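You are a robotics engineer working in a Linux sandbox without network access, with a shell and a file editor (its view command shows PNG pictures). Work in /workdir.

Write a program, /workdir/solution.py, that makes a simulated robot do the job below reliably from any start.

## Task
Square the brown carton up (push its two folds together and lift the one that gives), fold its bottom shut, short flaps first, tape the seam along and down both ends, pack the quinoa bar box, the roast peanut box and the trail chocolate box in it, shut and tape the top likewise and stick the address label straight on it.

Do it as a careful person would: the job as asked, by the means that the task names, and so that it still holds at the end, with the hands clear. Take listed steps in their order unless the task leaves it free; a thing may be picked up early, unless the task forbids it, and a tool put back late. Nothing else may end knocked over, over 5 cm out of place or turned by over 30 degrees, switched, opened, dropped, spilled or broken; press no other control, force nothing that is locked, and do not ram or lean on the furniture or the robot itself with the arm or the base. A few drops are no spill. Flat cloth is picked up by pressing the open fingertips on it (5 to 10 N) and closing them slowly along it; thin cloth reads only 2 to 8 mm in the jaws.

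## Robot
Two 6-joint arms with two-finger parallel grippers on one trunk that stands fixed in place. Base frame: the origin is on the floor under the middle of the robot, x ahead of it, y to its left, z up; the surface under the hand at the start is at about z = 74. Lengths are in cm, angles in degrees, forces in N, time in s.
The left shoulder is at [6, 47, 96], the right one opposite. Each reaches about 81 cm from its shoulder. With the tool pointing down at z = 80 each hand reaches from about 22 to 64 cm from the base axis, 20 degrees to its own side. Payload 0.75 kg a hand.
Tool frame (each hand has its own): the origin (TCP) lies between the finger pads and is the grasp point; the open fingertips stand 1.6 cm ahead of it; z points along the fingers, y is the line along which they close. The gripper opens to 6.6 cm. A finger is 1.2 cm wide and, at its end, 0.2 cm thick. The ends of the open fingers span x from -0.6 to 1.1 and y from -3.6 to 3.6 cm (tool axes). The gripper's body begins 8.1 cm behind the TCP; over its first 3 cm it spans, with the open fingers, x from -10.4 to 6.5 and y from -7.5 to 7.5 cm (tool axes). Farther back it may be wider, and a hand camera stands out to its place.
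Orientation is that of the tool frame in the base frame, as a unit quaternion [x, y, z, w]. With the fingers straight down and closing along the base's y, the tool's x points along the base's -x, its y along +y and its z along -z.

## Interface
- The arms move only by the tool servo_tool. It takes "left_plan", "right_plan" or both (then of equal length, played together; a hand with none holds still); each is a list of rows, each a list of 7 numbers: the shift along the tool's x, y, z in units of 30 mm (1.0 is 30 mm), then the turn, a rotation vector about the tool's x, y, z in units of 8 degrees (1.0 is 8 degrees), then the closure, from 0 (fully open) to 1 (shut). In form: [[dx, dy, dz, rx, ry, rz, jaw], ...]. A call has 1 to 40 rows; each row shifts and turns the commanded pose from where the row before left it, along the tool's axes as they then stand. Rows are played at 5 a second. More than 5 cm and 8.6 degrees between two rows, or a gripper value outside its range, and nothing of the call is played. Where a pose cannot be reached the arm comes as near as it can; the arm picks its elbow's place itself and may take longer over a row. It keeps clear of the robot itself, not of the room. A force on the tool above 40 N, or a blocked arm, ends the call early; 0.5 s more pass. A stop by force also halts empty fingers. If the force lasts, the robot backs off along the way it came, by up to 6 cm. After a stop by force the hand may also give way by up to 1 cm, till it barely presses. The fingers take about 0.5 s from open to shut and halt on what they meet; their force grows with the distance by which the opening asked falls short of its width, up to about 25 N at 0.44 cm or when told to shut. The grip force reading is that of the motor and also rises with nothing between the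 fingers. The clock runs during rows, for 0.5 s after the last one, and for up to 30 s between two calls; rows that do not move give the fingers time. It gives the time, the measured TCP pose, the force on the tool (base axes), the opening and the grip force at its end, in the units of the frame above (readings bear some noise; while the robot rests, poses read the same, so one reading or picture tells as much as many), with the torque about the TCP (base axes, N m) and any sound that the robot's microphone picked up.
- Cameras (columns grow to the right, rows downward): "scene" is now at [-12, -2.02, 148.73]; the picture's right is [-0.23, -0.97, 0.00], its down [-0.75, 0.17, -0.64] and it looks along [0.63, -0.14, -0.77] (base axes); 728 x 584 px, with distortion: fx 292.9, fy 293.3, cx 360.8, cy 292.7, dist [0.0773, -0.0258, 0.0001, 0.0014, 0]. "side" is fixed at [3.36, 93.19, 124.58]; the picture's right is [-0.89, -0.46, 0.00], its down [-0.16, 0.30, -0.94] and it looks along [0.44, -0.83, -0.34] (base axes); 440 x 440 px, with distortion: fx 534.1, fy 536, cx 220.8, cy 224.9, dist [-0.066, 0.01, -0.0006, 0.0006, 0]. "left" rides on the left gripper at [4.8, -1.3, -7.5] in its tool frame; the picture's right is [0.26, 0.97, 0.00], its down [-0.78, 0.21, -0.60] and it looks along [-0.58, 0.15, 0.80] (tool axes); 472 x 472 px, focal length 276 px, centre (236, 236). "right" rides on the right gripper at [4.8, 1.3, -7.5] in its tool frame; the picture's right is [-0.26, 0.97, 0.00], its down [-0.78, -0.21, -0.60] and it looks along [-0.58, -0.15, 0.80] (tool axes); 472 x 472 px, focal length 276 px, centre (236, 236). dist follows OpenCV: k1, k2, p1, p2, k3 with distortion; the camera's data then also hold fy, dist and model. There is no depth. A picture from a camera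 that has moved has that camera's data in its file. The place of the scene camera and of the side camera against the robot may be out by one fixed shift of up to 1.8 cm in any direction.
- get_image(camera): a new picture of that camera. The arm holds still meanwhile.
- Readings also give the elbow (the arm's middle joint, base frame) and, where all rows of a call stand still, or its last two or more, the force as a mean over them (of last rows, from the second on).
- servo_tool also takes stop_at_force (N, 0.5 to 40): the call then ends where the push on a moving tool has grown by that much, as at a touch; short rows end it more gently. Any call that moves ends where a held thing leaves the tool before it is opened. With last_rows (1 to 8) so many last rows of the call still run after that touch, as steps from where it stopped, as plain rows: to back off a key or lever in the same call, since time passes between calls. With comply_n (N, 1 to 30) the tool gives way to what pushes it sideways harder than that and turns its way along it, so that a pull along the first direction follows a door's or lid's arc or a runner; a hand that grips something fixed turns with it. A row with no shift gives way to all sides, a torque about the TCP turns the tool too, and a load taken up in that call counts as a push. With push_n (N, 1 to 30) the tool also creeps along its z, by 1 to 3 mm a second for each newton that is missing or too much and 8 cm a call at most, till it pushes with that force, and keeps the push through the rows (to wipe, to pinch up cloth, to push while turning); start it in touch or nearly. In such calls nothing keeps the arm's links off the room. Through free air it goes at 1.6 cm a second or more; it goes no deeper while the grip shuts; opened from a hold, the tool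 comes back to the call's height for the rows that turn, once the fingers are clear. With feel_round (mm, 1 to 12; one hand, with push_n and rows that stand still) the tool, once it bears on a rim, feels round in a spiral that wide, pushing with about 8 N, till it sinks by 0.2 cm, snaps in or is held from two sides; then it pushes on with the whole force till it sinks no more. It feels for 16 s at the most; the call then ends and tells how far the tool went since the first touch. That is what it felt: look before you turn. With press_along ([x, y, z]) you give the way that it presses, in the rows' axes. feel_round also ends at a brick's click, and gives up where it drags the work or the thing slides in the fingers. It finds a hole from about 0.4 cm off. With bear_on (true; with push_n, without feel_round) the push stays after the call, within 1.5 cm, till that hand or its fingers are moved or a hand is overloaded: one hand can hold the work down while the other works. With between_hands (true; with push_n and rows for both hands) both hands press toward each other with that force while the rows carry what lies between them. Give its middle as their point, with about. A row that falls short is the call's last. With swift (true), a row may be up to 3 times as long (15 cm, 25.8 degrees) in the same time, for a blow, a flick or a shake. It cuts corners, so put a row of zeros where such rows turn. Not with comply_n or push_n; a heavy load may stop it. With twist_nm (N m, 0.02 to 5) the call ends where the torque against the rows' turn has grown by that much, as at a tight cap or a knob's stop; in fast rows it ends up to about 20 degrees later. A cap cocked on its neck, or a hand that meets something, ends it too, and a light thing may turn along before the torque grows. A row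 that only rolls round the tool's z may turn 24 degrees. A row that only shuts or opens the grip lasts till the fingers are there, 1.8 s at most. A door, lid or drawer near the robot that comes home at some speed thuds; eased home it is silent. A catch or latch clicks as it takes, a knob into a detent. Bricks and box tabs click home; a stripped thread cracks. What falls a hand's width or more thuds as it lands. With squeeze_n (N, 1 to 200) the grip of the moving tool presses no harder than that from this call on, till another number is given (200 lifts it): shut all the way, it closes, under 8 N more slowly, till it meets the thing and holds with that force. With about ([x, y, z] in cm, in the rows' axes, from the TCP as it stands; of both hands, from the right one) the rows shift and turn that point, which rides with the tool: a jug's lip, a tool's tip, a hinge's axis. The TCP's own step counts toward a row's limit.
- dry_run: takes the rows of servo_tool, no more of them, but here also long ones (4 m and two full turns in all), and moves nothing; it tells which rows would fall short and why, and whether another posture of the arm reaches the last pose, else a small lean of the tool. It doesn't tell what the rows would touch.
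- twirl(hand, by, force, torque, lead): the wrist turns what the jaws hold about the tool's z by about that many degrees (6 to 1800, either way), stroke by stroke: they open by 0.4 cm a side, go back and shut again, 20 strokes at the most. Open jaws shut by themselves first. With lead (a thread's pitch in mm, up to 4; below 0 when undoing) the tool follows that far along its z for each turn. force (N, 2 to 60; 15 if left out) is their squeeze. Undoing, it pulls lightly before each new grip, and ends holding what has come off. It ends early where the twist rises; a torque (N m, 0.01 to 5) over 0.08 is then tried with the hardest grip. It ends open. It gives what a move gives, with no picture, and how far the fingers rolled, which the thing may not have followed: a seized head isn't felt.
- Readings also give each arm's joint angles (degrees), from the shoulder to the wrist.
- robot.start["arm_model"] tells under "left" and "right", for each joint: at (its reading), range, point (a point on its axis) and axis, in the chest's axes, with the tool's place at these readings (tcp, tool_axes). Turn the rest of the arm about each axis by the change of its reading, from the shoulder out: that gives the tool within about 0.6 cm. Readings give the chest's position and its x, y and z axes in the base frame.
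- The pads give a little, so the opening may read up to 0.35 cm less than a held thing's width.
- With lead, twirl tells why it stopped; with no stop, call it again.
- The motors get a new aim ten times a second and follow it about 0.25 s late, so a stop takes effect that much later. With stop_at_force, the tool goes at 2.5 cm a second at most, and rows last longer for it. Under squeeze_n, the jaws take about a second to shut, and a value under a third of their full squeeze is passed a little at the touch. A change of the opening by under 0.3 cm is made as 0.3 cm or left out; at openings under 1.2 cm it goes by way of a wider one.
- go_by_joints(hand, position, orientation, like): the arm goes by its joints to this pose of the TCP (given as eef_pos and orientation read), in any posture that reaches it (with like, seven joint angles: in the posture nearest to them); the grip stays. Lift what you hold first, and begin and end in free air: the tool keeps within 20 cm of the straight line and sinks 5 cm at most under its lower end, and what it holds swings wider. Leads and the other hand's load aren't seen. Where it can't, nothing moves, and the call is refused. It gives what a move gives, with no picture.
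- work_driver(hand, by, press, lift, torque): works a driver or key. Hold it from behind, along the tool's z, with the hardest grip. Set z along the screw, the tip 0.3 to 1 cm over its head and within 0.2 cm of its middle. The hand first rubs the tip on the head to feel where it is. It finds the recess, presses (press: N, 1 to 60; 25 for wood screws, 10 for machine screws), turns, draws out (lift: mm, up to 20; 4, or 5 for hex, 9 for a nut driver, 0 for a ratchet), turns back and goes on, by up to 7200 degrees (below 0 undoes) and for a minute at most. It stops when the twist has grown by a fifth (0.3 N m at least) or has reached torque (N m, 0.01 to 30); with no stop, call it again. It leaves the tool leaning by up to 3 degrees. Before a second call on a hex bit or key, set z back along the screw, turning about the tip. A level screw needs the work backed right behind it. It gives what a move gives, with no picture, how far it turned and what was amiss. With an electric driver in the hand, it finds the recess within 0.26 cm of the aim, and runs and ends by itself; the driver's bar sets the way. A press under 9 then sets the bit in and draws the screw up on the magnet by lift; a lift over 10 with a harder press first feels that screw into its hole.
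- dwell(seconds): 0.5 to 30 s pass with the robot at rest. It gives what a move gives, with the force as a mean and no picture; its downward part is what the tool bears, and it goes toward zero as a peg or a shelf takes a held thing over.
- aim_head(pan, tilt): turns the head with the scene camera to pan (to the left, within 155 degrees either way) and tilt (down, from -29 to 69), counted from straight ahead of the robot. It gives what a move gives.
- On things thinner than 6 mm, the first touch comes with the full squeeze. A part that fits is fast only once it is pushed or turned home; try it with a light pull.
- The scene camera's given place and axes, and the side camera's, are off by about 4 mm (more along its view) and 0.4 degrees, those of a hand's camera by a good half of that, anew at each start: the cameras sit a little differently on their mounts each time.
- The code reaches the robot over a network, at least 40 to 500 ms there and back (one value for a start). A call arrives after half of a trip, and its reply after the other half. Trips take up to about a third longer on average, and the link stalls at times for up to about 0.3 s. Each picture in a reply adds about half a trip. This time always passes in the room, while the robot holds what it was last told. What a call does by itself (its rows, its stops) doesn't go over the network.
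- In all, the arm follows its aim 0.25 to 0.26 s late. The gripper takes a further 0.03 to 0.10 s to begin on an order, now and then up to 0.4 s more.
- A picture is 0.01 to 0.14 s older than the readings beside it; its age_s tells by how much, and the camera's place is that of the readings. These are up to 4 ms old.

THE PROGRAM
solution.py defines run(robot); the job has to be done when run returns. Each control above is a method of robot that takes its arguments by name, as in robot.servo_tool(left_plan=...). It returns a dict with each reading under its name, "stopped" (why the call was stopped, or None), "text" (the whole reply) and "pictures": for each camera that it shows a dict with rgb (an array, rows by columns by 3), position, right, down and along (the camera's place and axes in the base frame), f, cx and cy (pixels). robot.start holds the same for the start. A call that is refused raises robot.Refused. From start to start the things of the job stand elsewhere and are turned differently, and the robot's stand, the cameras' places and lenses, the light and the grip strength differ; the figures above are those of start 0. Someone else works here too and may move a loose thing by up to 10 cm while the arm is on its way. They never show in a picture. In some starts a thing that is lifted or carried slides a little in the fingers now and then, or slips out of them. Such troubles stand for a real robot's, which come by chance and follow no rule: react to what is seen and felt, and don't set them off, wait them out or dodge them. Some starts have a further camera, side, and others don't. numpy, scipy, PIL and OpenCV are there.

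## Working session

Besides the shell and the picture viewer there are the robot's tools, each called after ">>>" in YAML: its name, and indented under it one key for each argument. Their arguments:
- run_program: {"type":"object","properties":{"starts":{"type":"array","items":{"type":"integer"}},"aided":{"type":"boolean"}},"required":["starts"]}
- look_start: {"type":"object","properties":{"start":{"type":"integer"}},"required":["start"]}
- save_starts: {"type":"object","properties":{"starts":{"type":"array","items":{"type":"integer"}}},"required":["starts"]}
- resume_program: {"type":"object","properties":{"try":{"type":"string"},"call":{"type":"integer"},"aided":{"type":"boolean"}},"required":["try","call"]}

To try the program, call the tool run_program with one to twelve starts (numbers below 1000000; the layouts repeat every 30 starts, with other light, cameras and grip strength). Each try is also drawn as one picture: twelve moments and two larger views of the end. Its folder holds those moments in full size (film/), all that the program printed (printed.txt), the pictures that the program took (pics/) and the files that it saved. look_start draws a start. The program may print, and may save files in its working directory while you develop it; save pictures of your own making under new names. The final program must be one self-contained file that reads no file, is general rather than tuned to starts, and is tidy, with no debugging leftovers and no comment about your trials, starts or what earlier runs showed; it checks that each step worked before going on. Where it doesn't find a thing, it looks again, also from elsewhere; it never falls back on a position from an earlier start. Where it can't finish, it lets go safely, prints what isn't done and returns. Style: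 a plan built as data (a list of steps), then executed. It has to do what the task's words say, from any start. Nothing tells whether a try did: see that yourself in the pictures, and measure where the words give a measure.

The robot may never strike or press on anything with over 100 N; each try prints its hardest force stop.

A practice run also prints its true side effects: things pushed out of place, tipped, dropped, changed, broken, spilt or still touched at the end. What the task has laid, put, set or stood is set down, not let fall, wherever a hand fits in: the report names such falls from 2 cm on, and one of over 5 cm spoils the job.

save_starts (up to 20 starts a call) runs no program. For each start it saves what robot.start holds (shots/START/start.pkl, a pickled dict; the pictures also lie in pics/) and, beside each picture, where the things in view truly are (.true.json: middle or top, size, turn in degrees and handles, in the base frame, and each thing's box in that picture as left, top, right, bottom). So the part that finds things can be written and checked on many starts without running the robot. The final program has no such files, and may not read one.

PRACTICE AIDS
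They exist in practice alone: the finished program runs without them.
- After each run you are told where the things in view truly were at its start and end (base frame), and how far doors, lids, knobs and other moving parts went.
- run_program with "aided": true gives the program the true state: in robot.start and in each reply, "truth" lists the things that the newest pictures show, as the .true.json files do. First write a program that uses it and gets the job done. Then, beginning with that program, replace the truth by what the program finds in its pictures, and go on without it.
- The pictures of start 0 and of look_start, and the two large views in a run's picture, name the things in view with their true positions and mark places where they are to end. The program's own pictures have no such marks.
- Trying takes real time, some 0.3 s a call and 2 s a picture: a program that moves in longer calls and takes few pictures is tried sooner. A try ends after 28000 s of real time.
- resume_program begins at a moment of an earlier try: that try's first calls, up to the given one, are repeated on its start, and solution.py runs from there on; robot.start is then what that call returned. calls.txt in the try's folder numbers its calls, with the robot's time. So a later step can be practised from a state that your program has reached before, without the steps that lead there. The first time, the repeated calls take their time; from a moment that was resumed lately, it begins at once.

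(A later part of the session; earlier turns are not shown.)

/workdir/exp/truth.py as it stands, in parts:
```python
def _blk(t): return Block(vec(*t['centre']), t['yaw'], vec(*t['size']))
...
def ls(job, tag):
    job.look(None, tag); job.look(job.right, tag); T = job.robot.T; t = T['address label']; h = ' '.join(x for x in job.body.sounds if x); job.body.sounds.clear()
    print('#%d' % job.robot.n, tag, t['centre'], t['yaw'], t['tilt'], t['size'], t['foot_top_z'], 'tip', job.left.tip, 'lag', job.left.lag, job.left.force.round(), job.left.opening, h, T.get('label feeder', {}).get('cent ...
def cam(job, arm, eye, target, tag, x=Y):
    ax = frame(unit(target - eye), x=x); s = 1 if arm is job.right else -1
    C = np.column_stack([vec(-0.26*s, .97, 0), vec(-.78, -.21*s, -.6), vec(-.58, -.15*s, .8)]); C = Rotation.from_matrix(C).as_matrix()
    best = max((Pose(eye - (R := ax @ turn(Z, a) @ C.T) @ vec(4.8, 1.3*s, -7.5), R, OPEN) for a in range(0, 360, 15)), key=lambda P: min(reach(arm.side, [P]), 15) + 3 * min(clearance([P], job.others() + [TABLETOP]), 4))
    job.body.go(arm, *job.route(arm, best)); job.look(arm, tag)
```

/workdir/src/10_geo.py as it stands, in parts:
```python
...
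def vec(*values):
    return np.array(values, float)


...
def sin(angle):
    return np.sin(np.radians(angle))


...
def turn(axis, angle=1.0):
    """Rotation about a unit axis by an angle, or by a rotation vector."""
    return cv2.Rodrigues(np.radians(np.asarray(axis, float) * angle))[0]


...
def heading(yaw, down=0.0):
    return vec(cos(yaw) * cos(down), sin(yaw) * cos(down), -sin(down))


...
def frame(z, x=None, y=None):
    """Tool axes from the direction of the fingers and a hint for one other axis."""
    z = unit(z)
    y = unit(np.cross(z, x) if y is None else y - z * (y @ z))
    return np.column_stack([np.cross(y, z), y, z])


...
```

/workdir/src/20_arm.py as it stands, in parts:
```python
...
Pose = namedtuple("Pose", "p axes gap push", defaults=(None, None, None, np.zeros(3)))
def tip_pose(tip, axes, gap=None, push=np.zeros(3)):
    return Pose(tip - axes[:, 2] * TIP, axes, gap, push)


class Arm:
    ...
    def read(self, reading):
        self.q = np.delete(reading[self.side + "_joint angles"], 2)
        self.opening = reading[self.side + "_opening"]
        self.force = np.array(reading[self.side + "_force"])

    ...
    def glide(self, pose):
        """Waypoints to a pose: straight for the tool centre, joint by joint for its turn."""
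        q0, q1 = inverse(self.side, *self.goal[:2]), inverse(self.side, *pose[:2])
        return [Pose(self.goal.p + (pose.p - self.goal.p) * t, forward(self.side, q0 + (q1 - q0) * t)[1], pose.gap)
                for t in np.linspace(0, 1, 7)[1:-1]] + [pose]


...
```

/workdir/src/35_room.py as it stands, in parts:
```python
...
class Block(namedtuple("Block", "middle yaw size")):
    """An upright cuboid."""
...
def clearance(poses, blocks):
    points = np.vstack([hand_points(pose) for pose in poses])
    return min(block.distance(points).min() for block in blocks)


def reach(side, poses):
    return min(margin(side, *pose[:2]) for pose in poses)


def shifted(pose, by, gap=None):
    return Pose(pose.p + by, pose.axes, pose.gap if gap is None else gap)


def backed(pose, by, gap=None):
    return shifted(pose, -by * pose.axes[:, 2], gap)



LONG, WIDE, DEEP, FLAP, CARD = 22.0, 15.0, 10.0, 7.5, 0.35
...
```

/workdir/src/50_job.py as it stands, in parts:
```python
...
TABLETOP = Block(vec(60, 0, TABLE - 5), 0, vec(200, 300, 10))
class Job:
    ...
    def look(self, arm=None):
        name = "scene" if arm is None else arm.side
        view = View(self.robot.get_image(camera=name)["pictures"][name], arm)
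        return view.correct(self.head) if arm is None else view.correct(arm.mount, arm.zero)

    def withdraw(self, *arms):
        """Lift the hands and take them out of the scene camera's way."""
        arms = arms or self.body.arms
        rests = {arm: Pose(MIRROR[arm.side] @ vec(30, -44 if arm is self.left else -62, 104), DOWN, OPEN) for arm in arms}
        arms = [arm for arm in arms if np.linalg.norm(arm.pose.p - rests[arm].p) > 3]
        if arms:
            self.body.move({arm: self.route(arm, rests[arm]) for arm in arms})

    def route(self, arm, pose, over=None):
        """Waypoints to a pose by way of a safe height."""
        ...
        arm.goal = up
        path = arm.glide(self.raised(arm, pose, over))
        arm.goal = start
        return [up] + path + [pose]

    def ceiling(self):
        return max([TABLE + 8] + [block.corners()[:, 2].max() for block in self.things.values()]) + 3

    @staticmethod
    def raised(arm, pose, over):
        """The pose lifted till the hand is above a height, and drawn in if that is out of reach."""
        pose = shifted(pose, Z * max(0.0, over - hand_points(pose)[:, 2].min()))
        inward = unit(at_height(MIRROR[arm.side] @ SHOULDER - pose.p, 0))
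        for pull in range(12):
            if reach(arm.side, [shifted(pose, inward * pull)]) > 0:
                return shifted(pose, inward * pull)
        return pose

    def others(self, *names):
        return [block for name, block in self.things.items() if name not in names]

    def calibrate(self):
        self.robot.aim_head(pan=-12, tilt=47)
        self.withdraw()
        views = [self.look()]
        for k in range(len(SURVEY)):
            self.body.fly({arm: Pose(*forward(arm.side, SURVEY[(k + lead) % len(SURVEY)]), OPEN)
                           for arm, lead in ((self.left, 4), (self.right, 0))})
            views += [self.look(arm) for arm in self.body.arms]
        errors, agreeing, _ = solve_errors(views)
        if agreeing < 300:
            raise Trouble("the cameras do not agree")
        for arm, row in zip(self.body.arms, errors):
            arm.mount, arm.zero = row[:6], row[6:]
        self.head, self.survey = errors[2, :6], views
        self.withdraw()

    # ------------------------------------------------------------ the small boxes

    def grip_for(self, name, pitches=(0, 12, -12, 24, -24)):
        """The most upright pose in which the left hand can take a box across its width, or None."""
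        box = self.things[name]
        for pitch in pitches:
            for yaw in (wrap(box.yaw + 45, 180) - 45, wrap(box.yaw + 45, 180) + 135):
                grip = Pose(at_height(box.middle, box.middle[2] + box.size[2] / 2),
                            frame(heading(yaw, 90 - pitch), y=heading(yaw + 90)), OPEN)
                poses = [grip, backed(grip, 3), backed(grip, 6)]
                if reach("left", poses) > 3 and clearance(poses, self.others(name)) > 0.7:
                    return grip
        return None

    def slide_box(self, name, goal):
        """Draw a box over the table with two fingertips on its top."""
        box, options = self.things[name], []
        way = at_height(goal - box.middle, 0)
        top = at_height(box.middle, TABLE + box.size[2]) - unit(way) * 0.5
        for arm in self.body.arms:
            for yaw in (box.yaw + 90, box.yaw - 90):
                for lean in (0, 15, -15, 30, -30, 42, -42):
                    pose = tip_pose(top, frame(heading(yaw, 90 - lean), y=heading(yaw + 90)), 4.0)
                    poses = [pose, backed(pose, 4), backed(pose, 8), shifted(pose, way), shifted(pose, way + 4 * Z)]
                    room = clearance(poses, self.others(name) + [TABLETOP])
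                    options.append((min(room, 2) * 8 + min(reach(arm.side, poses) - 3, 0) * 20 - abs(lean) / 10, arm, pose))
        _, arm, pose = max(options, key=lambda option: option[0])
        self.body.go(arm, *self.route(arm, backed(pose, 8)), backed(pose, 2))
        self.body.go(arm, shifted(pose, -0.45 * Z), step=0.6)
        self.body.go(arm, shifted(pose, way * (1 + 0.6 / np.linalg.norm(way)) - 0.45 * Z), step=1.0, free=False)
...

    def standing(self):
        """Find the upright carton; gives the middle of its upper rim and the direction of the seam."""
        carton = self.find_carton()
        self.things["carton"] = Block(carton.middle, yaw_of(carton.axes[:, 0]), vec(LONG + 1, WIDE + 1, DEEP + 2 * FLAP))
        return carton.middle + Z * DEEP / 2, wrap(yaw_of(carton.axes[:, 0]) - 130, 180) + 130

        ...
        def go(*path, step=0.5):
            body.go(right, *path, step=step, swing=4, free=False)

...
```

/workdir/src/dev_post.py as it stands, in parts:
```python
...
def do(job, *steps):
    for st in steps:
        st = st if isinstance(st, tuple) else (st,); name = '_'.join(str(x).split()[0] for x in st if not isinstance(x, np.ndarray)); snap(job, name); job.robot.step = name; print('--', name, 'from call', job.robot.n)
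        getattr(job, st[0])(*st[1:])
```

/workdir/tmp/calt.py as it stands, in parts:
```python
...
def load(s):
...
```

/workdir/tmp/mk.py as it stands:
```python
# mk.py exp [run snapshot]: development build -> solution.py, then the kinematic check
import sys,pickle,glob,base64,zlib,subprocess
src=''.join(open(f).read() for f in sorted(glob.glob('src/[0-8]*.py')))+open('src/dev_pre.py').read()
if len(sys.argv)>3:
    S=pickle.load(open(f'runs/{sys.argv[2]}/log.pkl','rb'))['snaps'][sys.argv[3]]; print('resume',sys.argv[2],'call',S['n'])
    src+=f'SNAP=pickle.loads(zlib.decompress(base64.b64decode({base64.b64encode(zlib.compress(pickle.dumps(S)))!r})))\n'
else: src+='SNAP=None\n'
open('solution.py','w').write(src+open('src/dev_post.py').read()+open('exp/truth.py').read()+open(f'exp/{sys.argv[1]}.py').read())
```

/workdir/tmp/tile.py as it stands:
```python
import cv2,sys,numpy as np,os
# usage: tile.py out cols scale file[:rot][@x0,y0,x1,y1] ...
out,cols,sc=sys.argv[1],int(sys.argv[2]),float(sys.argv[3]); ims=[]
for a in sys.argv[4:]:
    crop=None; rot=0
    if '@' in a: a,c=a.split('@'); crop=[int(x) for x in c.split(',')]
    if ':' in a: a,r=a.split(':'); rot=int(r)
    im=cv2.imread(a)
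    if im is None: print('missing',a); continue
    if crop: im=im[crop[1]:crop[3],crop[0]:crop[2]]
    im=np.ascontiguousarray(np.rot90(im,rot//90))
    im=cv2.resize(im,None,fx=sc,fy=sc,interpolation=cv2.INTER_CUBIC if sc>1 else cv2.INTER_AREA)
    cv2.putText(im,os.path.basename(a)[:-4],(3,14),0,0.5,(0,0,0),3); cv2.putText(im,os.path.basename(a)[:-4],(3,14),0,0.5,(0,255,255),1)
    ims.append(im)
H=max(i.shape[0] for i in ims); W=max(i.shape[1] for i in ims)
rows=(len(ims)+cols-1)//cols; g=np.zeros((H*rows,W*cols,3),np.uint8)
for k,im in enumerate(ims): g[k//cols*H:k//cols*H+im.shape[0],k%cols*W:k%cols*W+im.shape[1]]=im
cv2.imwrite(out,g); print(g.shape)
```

>>> resume_program:
  try: "055_start3"
  call: 541
  aided: true

```text
start 3: the program ran to its end; ended at 1245 s after 22 calls; force stops 0; side effects: parcel label is still touched; picture: runs/056_start3/film.png
truly, at the start (base frame, cm): brown carton middle [51.4, -16.3, 74.2], turned -88.0 degrees; quinoa bar box middle [41.2, 2.2, 75.9], turned -38.0 degrees; brown carton inside top [46.9, -16.4, 81.8], turned -88.0 degrees; roast peanut box middle [41.7, 12.8, 76.0], turned -13.0 degrees; trail chocolate box middle [53.0, 5.4, 75.5], turned -83.0 degrees; address label middle [62.7, 4.5, 81.5], turned -84.0 degrees; brown carton back wall middle [51.9, -31.2, 75.1], turned to 178.0 degrees (shut 90.0, open 0.0); brown carton back bottom flap middle [43.0, -31.5, 75.1], turned to 0.0 degrees (shut 90.0, open 0.0); brown carton right bottom flap middle [43.5, -35.0, 74.4], turned to -0.0 degrees (shut 90.0, open 0.0); brown carton back top flap middle [60.7, -31.0, 75.1], turned to 0.0 degrees (shut 90.0, open 0.0); red tape gun middle [51.3, -49.6, 76.9], turned 15.0 degrees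; brown carton front bottom flap middle [42.5, -16.5, 74.2], turned to 0.0 degrees (shut 90.0, open 0.0); brown carton left wall middle [51.3, -12.8, 74.8], turned to 2.0 degrees (shut 90.0, open 0.0); brown carton left bottom flap middle [42.8, -13.0, 74.8], turned to 0.0 degrees (shut 90.0, open 0.0); brown carton front top flap middle [60.3, -16.0, 74.2], turned to 0.0 degrees (shut 90.0, open 0.0); brown carton left top flap middle [59.8, -12.5, 74.8], turned to 0.0 degrees (shut 90.0, open 0.0)
truly, at the end (base frame, cm): brown carton middle [37.0, -17.9, 79.2], turned 139.0 degrees; trail chocolate box middle [42.2, -12.9, 79.9], turned -129.0 degrees; address label middle [63.3, 4.9, 85.1], turned -82.0 degrees; label feeder middle [65.3, 4.8, 77.7], turned -84.0 degrees; brown carton left top flap middle [47.2, -16.9, 83.9], turned to 90.0 degrees (shut 90.0, open 0.0); brown carton back top flap middle [44.1, -8.8, 84.3], turned to 90.3 degrees (shut 90.0, open 0.0); brown carton left wall middle [50.2, -19.3, 79.2], turned to 87.4 degrees (shut 90.0, open 0.0); brown carton back wall middle [46.6, -6.0, 79.2], turned to 92.6 degrees (shut 90.0, open 0.0); brown carton front top flap middle [39.5, -15.1, 84.3], turned to 90.2 degrees (shut 90.0, open 0.0); brown carton back bottom flap middle [44.1, -8.8, 74.2], turned to 90.0 degrees (shut 90.0, open 0.0); brown carton right top flap middle [36.3, -7.0, 83.9], turned to 90.0 degrees (shut 90.0, open 0.0); brown carton right wall middle [33.4, -4.6, 79.2], turned to 87.4 degrees (shut 90.0, open 0.0); leaflet middle [83.0, -26.5, 87.3], turned -87.0 degrees; woven napkin middle [77.8, 27.3, 76.8], its own corners [[82.8, 24.4, 76.5], [74.3, 29.8, 74.0], [72.9, 20.5, 74.0], [86.9, 22.5, 74.0]], 23% lying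 open; red tape gun middle [51.9, -47.8, 76.9], turned 17.0 degrees
truly, parts that move: brown carton back wall turns from 90 (shut) to 0 (open) degrees: 178 at the start, 92.6 to 178 on the way, 92.6 at the end; brown carton back bottom flap turns from 90 (shut) to 0 (open) degrees: 0 at the start, 0 to 90 on the way, 90 at the end; brown carton right bottom flap turns from 90 (shut) to 0 (open) degrees: -0 at the start, -0 to -0 on the way, -0 at the end; brown carton back top flap turns from 90 (shut) to 0 (open) degrees: 0 at the start, 0 to 90.4 on the way, 90.3 at the end; brown carton front bottom flap turns from 90 (shut) to 0 (open) degrees: 0 at the start, 0 to 0 on the way, 0 at the end; brown carton left wall turns from 90 (shut) to 0 (open) degrees: 2 at the start, 2 to 87.4 on the way, 87.4 at the end; brown carton left bottom flap turns from 90 (shut) to 0 (open) degrees: 0 at the start, 0 to 89.7 on the way, 89.7 at the end; brown carton front top flap turns from 90 (shut) to 0 (open) degrees: 0 at the start, 0 to 90.3 on the way, 90.2 at the end
-- take_label from call 543
{0: np.float64(-0.8), 5: np.float64(-0.7), 10: np.float64(-0.0), 15: np.float64(1.2), 20: 1.8, 25: 1.8, 30: 1.7, 35: 0.7, 40: -2.2, 45: -3.4, 50: -0.8, 55: 1.4, 60: 1.4, 65: 1.4}
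#548 in [62.7, 4.5, 81.5] -84.0 0 [7.6, 11.4, 0.0] [81.4, 81.6] tip [58.4  4.5 81.5] lag [0.1 0.1 0. ] [-3.  3.  2.] 2.98  [65.3, 4.8, 77.7]
#551 shut [62.8, 4.6, 82.1] -82.0 0 [7.6, 11.4, 0.0] [81.5, 82.7] tip [58.5  4.3 82. ] lag [-0.1  0.2 -0.4] [-7.  6.  9.] 0.08  [65.3, 4.8, 77.7]
#554 peel3 [62.8, 4.7, 82.2] -82.0 0 [7.6, 11.4, 0.0] [81.5, 82.9] tip [58.6  4.4 82.5] lag [0.1 0.2 0. ] [ 0. -1. -2.] 0.03  [65.3, 4.8, 77.7]
#557 peel6 [63.1, 4.8, 82.9] -82.0 14 [7.6, 11.4, 0.0] [81.5, 84.4] tip [59.   4.6 83.8] lag [0.1 0.  0.4] [ 0. -1. -4.] 0.02  [65.3, 4.8, 77.7]
#560 peel10 [63.5, 4.9, 84.2] -82.0 29 [7.6, 11.4, 0.0] [81.5, 86.8] tip [59.6  4.7 86.2] lag [0.2 0.  0.3] [ 0. -1. -2.] 0.02  [65.3, 4.8, 77.7]
#563 peel14 [63.3, 4.9, 85.1] -82.0 42 [7.6, 11.4, 0.0] [81.5, 88.7] tip [60.2  4.7 88.2] lag [0.1 0.  0.3] [-0. -1. -3.] 0.02  [65.3, 4.8, 77.7]
end at call 563
```

```bash
cd /workdir/runs/056_start3 && python3 ../../tmp/tile.py ../../tmp/a.png 3 1.0 549rin.png 552rshut.png 558rpeel6.png 561rpeel10.png 564rpeel14.png 563speel14.png@130,60,602,460 2>&1; ls *.png | tr '\n' ' '
```

```text
[ WARN:0@0.007] global loadsave.cpp:275 findDecoder imread_('549rin.png'): can't open/read file: check file path/integrity
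[ WARN:0@0.007] global loadsave.cpp:275 findDecoder imread_('552rshut.png'): can't open/read file: check file path/integrity
[ WARN:0@0.007] global loadsave.cpp:275 findDecoder imread_('558rpeel6.png'): can't open/read file: check file path/integrity
[ WARN:0@0.007] global loadsave.cpp:275 findDecoder imread_('561rpeel10.png'): can't open/read file: check file path/integrity
[ WARN:0@0.007] global loadsave.cpp:275 findDecoder imread_('564rpeel14.png'): can't open/read file: check file path/integrity
[ WARN:0@0.007] global loadsave.cpp:275 findDecoder imread_('563speel14.png'): can't open/read file: check file path/integrity
missing 549rin.png
missing 552rshut.png
missing 558rpeel6.png
missing 561rpeel10.png
missing 564rpeel14.png
missing 563speel14.png
Traceback (most recent call last):
  File "/workdir/runs/056_start3/../../tmp/tile.py", line 15, in <module>
    H=max(i.shape[0] for i in ims); W=max(i.shape[1] for i in ims)
ValueError: max() iterable argument is empty
543rwatch.png 547sin.png 548rin.png 550sshut.png 551rshut.png 553speel3.png 554rpeel3.png 556speel6.png 557rpeel6.png 559speel10.png 560rpeel10.png 562speel14.png 563rpeel14.png film.png 
```

```bash
cd /workdir/runs/056_start3 && python3 ../../tmp/tile.py ../../tmp/a.png 3 1.0 548rin.png 551rshut.png 557rpeel6.png 560rpeel10.png 563rpeel14.png 562speel14.png@130,60,602,460
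```

```text
(944, 1416, 3)
```

View /workdir/tmp/a.png

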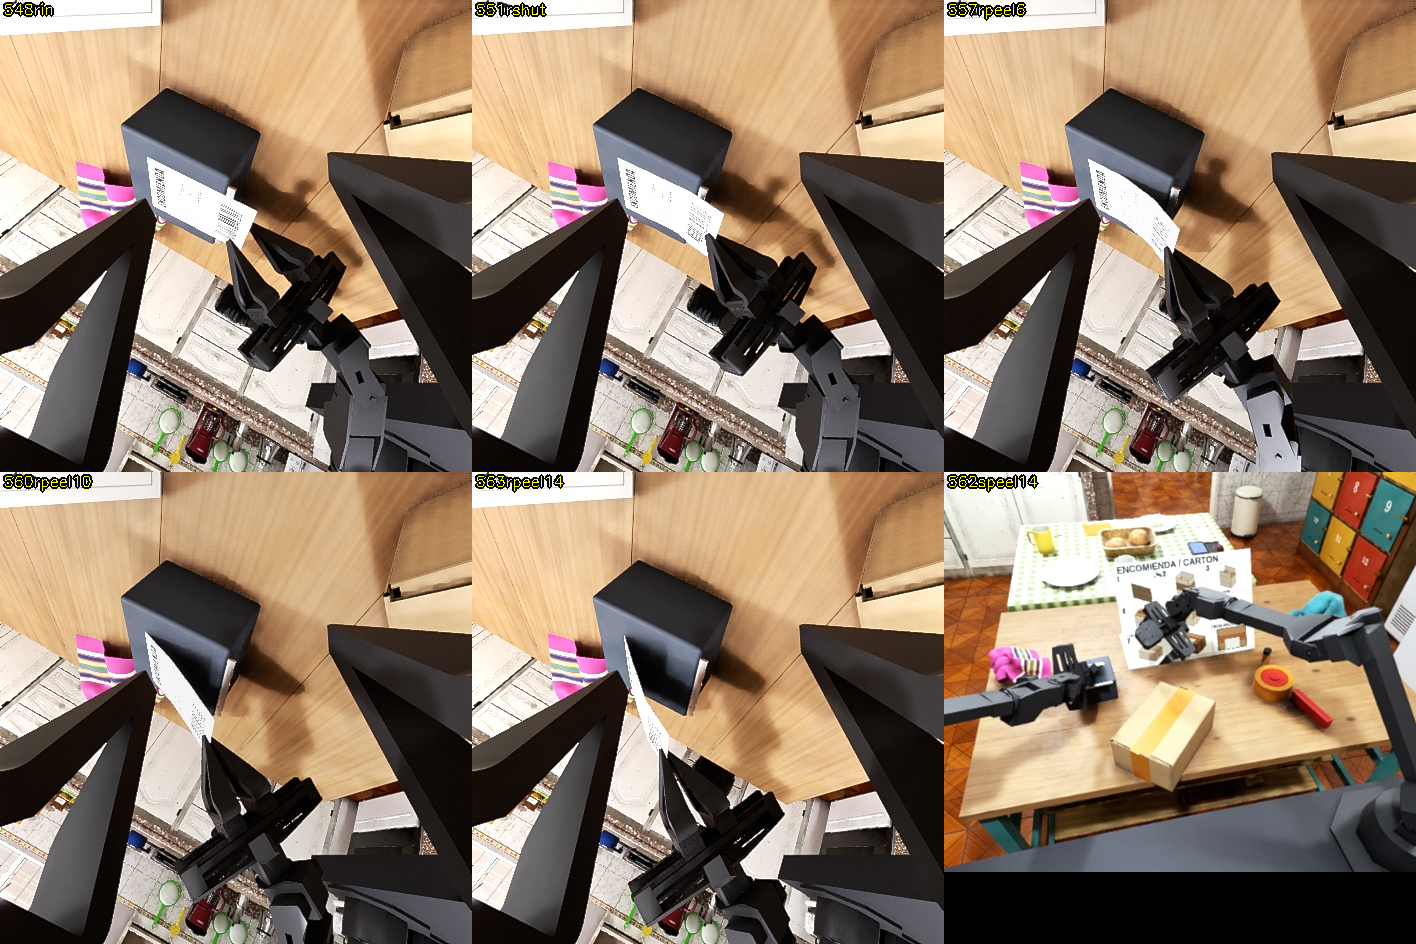

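```bash
cd /workdir && python3 - <<'E'
s=open('src/50_job.py').read()
s=s[:s.index("    @staticmethod\n    def label_grip")]+'''    @staticmethod
    def label_grip(edge, yaw, skew, up=0.0, gap=0.0):
        """The left hand pinching a label's edge, lifted along the arc of peeling; yaw points along the label."""
        lay = turn(Z, yaw) @ turn(Y, 17 + min(up, 4) * 2.5)
        tip = edge + turn(Z, yaw) @ vec(1.2 + min(up, 6.5) ** 2 / 21, 1.5 * sin(skew), 0.3 + up)
        return tip_pose(tip, lay @ frame(heading(-skew), y=-Z), gap)

    def label_place(self):
        """Where the label's near edge is to lie on the shut carton, and the direction from there along it."""
        rim, seam = self.standing(shut=True)
        return rim + heading(seam) * 5.7 + heading(seam - 90) * 3.1 + 0.45 * Z, seam - 180

    def take_label(self):
        arm, place = self.left, self.label_place()
        label = self.find_label()
        yaw = label.yaw + 90
        edge = label.middle - heading(yaw) * 5.7

        def room(skew):
            grips = [self.label_grip(*where, skew, up, 3.0) for where in ((edge, yaw), place) for up in (0, 4, 11)]
            poses = grips + [backed(grip, 4) for grip in grips[::3]]
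            return min(reach("left", poses) / 3, clearance(poses[:3] + poses[6:7], self.others("label", "feeder")), 1.8) - abs(skew) / 100

        self.skew = max(range(-20, 75, 3), key=room); print(self.skew, room(self.skew))
        grip = self.label_grip(edge, yaw, self.skew, 0, 3.0)
        self.body.go(arm, *self.route(arm, backed(grip, 4)))
        self.body.go(arm, grip, step=0.8); ls(self, 'in')
        self.body.go(arm, Pose(gap=0.0), squeeze_n=200); ls(self, 'shut')
        self.body.go(arm, *[self.label_grip(edge, yaw, self.skew, up) for up in (1, 2, 3, 4, 5, 6.5, 11)], step=0.6, swing=3, free=False); ls(self, 'peeled')

    def stick_label(self):
        """Lay the label down from its far end; the right hand holds it while the left lets go, then smooths it."""
        body, left, right = self.body, self.left, self.right
        edge, yaw = self.label_place()

        def press(along, force=0.0, up=0.0):
            return tip_pose(edge + heading(yaw) * along + Z * (0.2 + up), frame(heading(yaw + 180, 70), x=-Z), 4.0, -Z * force)

        body.go(left, *left.glide(self.label_grip(edge, yaw, self.skew, 10)), step=2); ls(self, 'over')
        body.go(left, *[self.label_grip(edge, yaw, self.skew, up) for up in (6.5, 5, 4)], step=0.6, swing=3); ls(self, 'touch')
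        body.go(left, *[self.label_grip(edge, yaw, self.skew, up) for up in (3, 2, 1, 0.2)], step=0.4, swing=3, free=False); ls(self, 'laid')
        body.go(right, *self.route(right, press(10.4, 0, 3)))
        body.go(right, press(10.4), press(10.4, 7), press(6, 7), step=0.5); ls(self, 'pressed')
        loose = self.label_grip(edge, yaw, self.skew, 0.7, 1.2)
        body.go(left, loose, Pose(), free=False); ls(self, 'open')
        body.go(left, shifted(loose, -3 * heading(yaw)), step=0.4, free=False); ls(self, 'out')
        body.go(left, shifted(backed(loose, 5), 2 * Z - 3 * heading(yaw)), free=False)
        body.go(right, press(0.5, 7), step=0.5, free=False); ls(self, 'wiped')
        body.go(right, press(0.5), press(0.5, 0, 3), step=0.8, free=False)
        self.withdraw(); ls(self, 'done')
'''
s=s.replace('''    def standing(self):
''','''    def standing(self, shut=False):
''').replace("vec(LONG + 1, WIDE + 1, DEEP + 2 * FLAP))","vec(LONG + 1, WIDE + 1, DEEP + (1 if shut else 2 * FLAP)))")
open('src/50_job.py','w').write(s)
open('exp/truth.py','a').write('''def find_label(s):
    s.look(); s.things['label'] = _blk(s.robot.T['address label']); return s.things['label']
Job.find_label = find_label
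''')
E
cat > exp/g8.py <<'E'
def dev(job):
    job.standing(True)
    cam(job, job.right, vec(54, -14, 100), vec(48, 2, 84), 'watch')
    do(job, 'take_label', 'stick_label')
    rim, yaw = job.standing(True)
    cam(job, job.right, rim + vec(3, -3, 20), rim, 'end'); cam(job, job.right, rim + vec(8, -16, 5), rim, 'end'); job.withdraw()
E
python3 tmp/mk.py g8 055_start3 end && python3 tmp/fake.py
cat > tmp/k10.py <<'E'
import glob,json
exec(''.join(open(f).read() for f in sorted(glob.glob('/workdir/src/[0-5]*.py'))))
for s in range(12):
    t=[t for t in json.load(open(glob.glob(f'/workdir/shots/{s}/pics/*scene.true.json')[0]))['things'] if t['name']=='address label'][0]
    x0=27 if s in (0,5,6,9) else 32.5
    rim=vec(42,-12,84.2) if x0>30 else vec(36.5,-14.5,84.2); seam=138
    place=rim+heading(seam)*5.7+heading(seam-90)*3.1+.45*Z, seam-180
    yaw=t['yaw']+90; edge=vec(*t['centre'])-heading(yaw)*5.7; B=[Block(rim-5*Z,seam,vec(23,16,11)),TABLETOP]
    out=[]
    for skew in range(-20,85,5):
        grips=[Job.label_grip(*w,skew,up,3.0) for w in ((edge,yaw),place) for up in (0,4,11)]
        poses=grips+[backed(g,4) for g in grips[::3]]
        out.append('%d:%.0f/%.0f/%.1f'%(skew,reach('left',poses[:3]+poses[6:7]),reach('left',poses[3:6]+poses[7:]),clearance(poses[:3]+poses[6:7],B)) if reach('left',poses)>2 and clearance(poses[:3]+poses[6:7],B)>0.5 else '')
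    print(s,yaw,' '.join(o for o in out if o))
E
python3 tmp/k10.py
```

```text
resume 055_start3 call 541
kinematics ok
0 -34.0 30:11/11/2.8 35:9/18/2.6 40:7/22/2.4 45:4/21/2.2
1 8.0 65:6/6/1.3 70:4/2/1.0
2 18.0 25:9/10/1.3 30:12/17/2.2 35:13/22/2.6 40:11/20/2.4 45:7/18/2.2 65:4/6/1.3 70:11/2/1.0
3 6.0 25:13/10/3.0 30:7/17/2.8 35:4/22/2.6 55:9/13/1.8 60:12/10/1.5 65:11/6/1.3 70:9/2/1.0
4 -5.0 40:4/20/2.4 45:14/18/2.2 50:14/16/2.0 55:12/13/1.8 60:10/10/1.5 65:8/6/1.3 70:5/2/1.0
5 5.0 45:3/21/1.5 65:9/11/1.3 70:8/7/1.0 75:6/3/0.8
6 -30.0 30:14/11/2.8 35:12/18/2.6 40:10/22/2.4 45:8/21/2.2 50:5/19/2.0
7 -37.0 25:12/10/3.0 30:10/17/2.8 35:7/22/2.6 40:4/20/2.4
8 -19.0 25:10/10/3.0 30:17/17/2.8 35:16/22/2.6 40:14/20/2.4 45:12/18/2.2 50:10/16/2.0 55:7/13/1.8 60:3/10/1.5
9 -16.0 40:9/22/2.4 45:14/21/2.2 50:12/19/2.0 55:10/16/1.8 60:8/14/1.5 65:5/11/1.3 70:2/7/1.0
10 16.0 25:7/10/1.0 30:12/17/2.0 35:13/22/2.6 40:9/20/2.4 45:4/18/2.2 65:7/6/1.3 70:10/2/1.0
11 -11.0 35:6/22/2.6 40:16/20/2.4 45:15/18/2.2 50:14/16/2.0 55:12/13/1.8 60:9/10/1.5 65:7/6/1.3 70:4/2/1.0
```

>>> resume_program:
  try: "055_start3"
  call: 541
  aided: true

```text
start 3: the program ran to its end; ended at 1316 s after 52 calls; force stops 0; side effects: none; picture: runs/057_start3/film.png
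truly, at the start (base frame, cm): brown carton middle [51.4, -16.3, 74.2], turned -88.0 degrees; quinoa bar box middle [41.2, 2.2, 75.9], turned -38.0 degrees; brown carton inside top [46.9, -16.4, 81.8], turned -88.0 degrees; roast peanut box middle [41.7, 12.8, 76.0], turned -13.0 degrees; trail chocolate box middle [53.0, 5.4, 75.5], turned -83.0 degrees; address label middle [62.7, 4.5, 81.5], turned -84.0 degrees; brown carton back wall middle [51.9, -31.2, 75.1], turned to 178.0 degrees (shut 90.0, open 0.0); brown carton back bottom flap middle [43.0, -31.5, 75.1], turned to 0.0 degrees (shut 90.0, open 0.0); brown carton right bottom flap middle [43.5, -35.0, 74.4], turned to -0.0 degrees (shut 90.0, open 0.0); brown carton back top flap middle [60.7, -31.0, 75.1], turned to 0.0 degrees (shut 90.0, open 0.0); red tape gun middle [51.3, -49.6, 76.9], turned 15.0 degrees; brown carton front bottom flap middle [42.5, -16.5, 74.2], turned to 0.0 degrees (shut 90.0, open 0.0); brown carton left wall middle [51.3, -12.8, 74.8], turned to 2.0 degrees (shut 90.0, open 0.0); brown carton left bottom flap middle [42.8, -13.0, 74.8], turned to 0.0 degrees (shut 90.0, open 0.0); brown carton front top flap middle [60.3, -16.0, 74.2], turned to 0.0 degrees (shut 90.0, open 0.0); brown carton left top flap middle [59.8, -12.5, 74.8], turned to 0.0 degrees (shut 90.0, open 0.0)
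truly, at the end (base frame, cm): brown carton middle [34.2, -15.5, 79.2], turned 144.0 degrees; address label middle [40.2, -6.4, 84.5], turned -123.0 degrees; red tape gun middle [51.9, -47.8, 76.9], turned 17.0 degrees
truly, parts that move: brown carton back wall turns from 90 (shut) to 0 (open) degrees: 178 at the start, 92.6 to 178 on the way, 92.6 at the end; brown carton back bottom flap turns from 90 (shut) to 0 (open) degrees: 0 at the start, 0 to 90 on the way, 90 at the end; brown carton right bottom flap turns from 90 (shut) to 0 (open) degrees: -0 at the start, -0 to -0 on the way, -0 at the end; brown carton back top flap turns from 90 (shut) to 0 (open) degrees: 0 at the start, 0 to 90.3 on the way, 90.3 at the end; brown carton front bottom flap turns from 90 (shut) to 0 (open) degrees: 0 at the start, 0 to 90 on the way, 90 at the end; brown carton left wall turns from 90 (shut) to 0 (open) degrees: 2 at the start, 2 to 87.4 on the way, 87.4 at the end; brown carton left bottom flap turns from 90 (shut) to 0 (open) degrees: 0 at the start, 0 to 0 on the way, 0 at the end; brown carton front top flap turns from 90 (shut) to 0 (open) degrees: 0 at the start, 0 to 90.2 on the way, 90.2 at the end
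-- take_label from call 544
25 1.55
#551 in [62.7, 4.5, 81.5] -84.0 0 [7.6, 11.4, 0.0] [81.4, 81.6] tip [58.1  4.5 81.8] lag [ 0.1  0.1 -0. ] [-3.  3.  2.] 2.98  [65.3, 4.8, 77.7]
#554 shut [62.8, 4.6, 82.1] -82.0 0 [7.6, 11.4, 0.0] [81.5, 82.6] tip [58.2  4.3 82.2] lag [-0.1  0.2 -0.3] [-6.  4.  7.] 0.07  [65.3, 4.8, 77.7]
#557 peeled [63.6, 4.9, 89.3] -82.0 41 [7.6, 11.4, 0.0] [85.8, 92.8] tip [60.1  4.8 92.4] lag [0.1 0.1 0.4] [ 0. -1. -2.] 0.03  [65.3, 4.8, 77.7]
-- stick_label from call 557
#562 over [44.6, -10.3, 92.1] -129.0 39 [7.6, 11.4, 0.0] [88.7, 95.5] tip [42.4 -7.5 95. ] lag [-0.1  0.  -0.1] [ 3. -4. -1.] 0.03  [65.3, 4.8, 77.7]
#565 touch [44.0, -9.8, 87.1] -129.0 28 [7.6, 11.4, 0.0] [84.4, 89.7] tip [41.6 -6.5 89.2] lag [-0.2 -0.1 -0.3] [ 0. -1.  1.] 0.03  [65.3, 4.8, 77.7]
#568 laid [43.9, -9.5, 85.2] -129.0 1 [7.6, 11.4, 0.0] [84.4, 85.9] tip [41.  -6.  85.6] lag [-0.2 -0.1 -0.4] [-1.  1.  4.] 0.03  [65.3, 4.8, 77.7]
#573 pressed [43.9, -9.6, 85.2] -129.0 3 [7.6, 11.4, 0.0] [84.5, 85.9] tip [41.  -6.  85.7] lag [-0.2 -0.1 -0.5] [-0.  1.  3.] 0.03  [65.3, 4.8, 77.7]
#576 open [43.8, -9.4, 85.1] -129.0 3 [7.6, 11.4, 0.0] [84.5, 85.8] tip [41.  -6.  86.1] lag [-0.1 -0.1 -0.4] [ 0.  0. -0.] 1.18  [65.3, 4.8, 77.7]
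#579 out [43.7, -9.4, 84.6] -129.0 3 [7.6, 11.4, 0.0] [84.5, 84.7] tip [38.9 -4.  85.9] lag [-0.3 -0.1 -0.3] [ 3. -4. -2.] 1.21  [65.3, 4.8, 77.7]
#583 wiped [40.2, -6.4, 84.5] -123.0 1 [7.6, 11.4, 0.0] [84.5, 84.6] tip [36.8  0.2 89.2] lag [-0.1  0.  -0.1] [ 3. -2. -3.] 1.23  [65.3, 4.8, 77.7]
#587 done [40.2, -6.4, 84.5] -123.0 0 [7.6, 11.4, 0.0] [84.5, 84.5] tip [ 30.   44.1 102.6] lag [-0.  -0.1 -0.2] [ 0.  0. -3.] 6.6  [65.3, 4.8, 77.7]
end at call 593
```

```bash
cd /workdir/runs/057_start3 && python3 ../../tmp/tile.py ../../tmp/a.png 4 0.85 565rtouch.png 568rlaid.png 572spressed.png@130,100,602,460 579rout.png 582swiped.png@130,100,602,460 586sdone.png@130,100,602,460 $(ls *rend.png)
```

```text
(802, 1604, 3)
```

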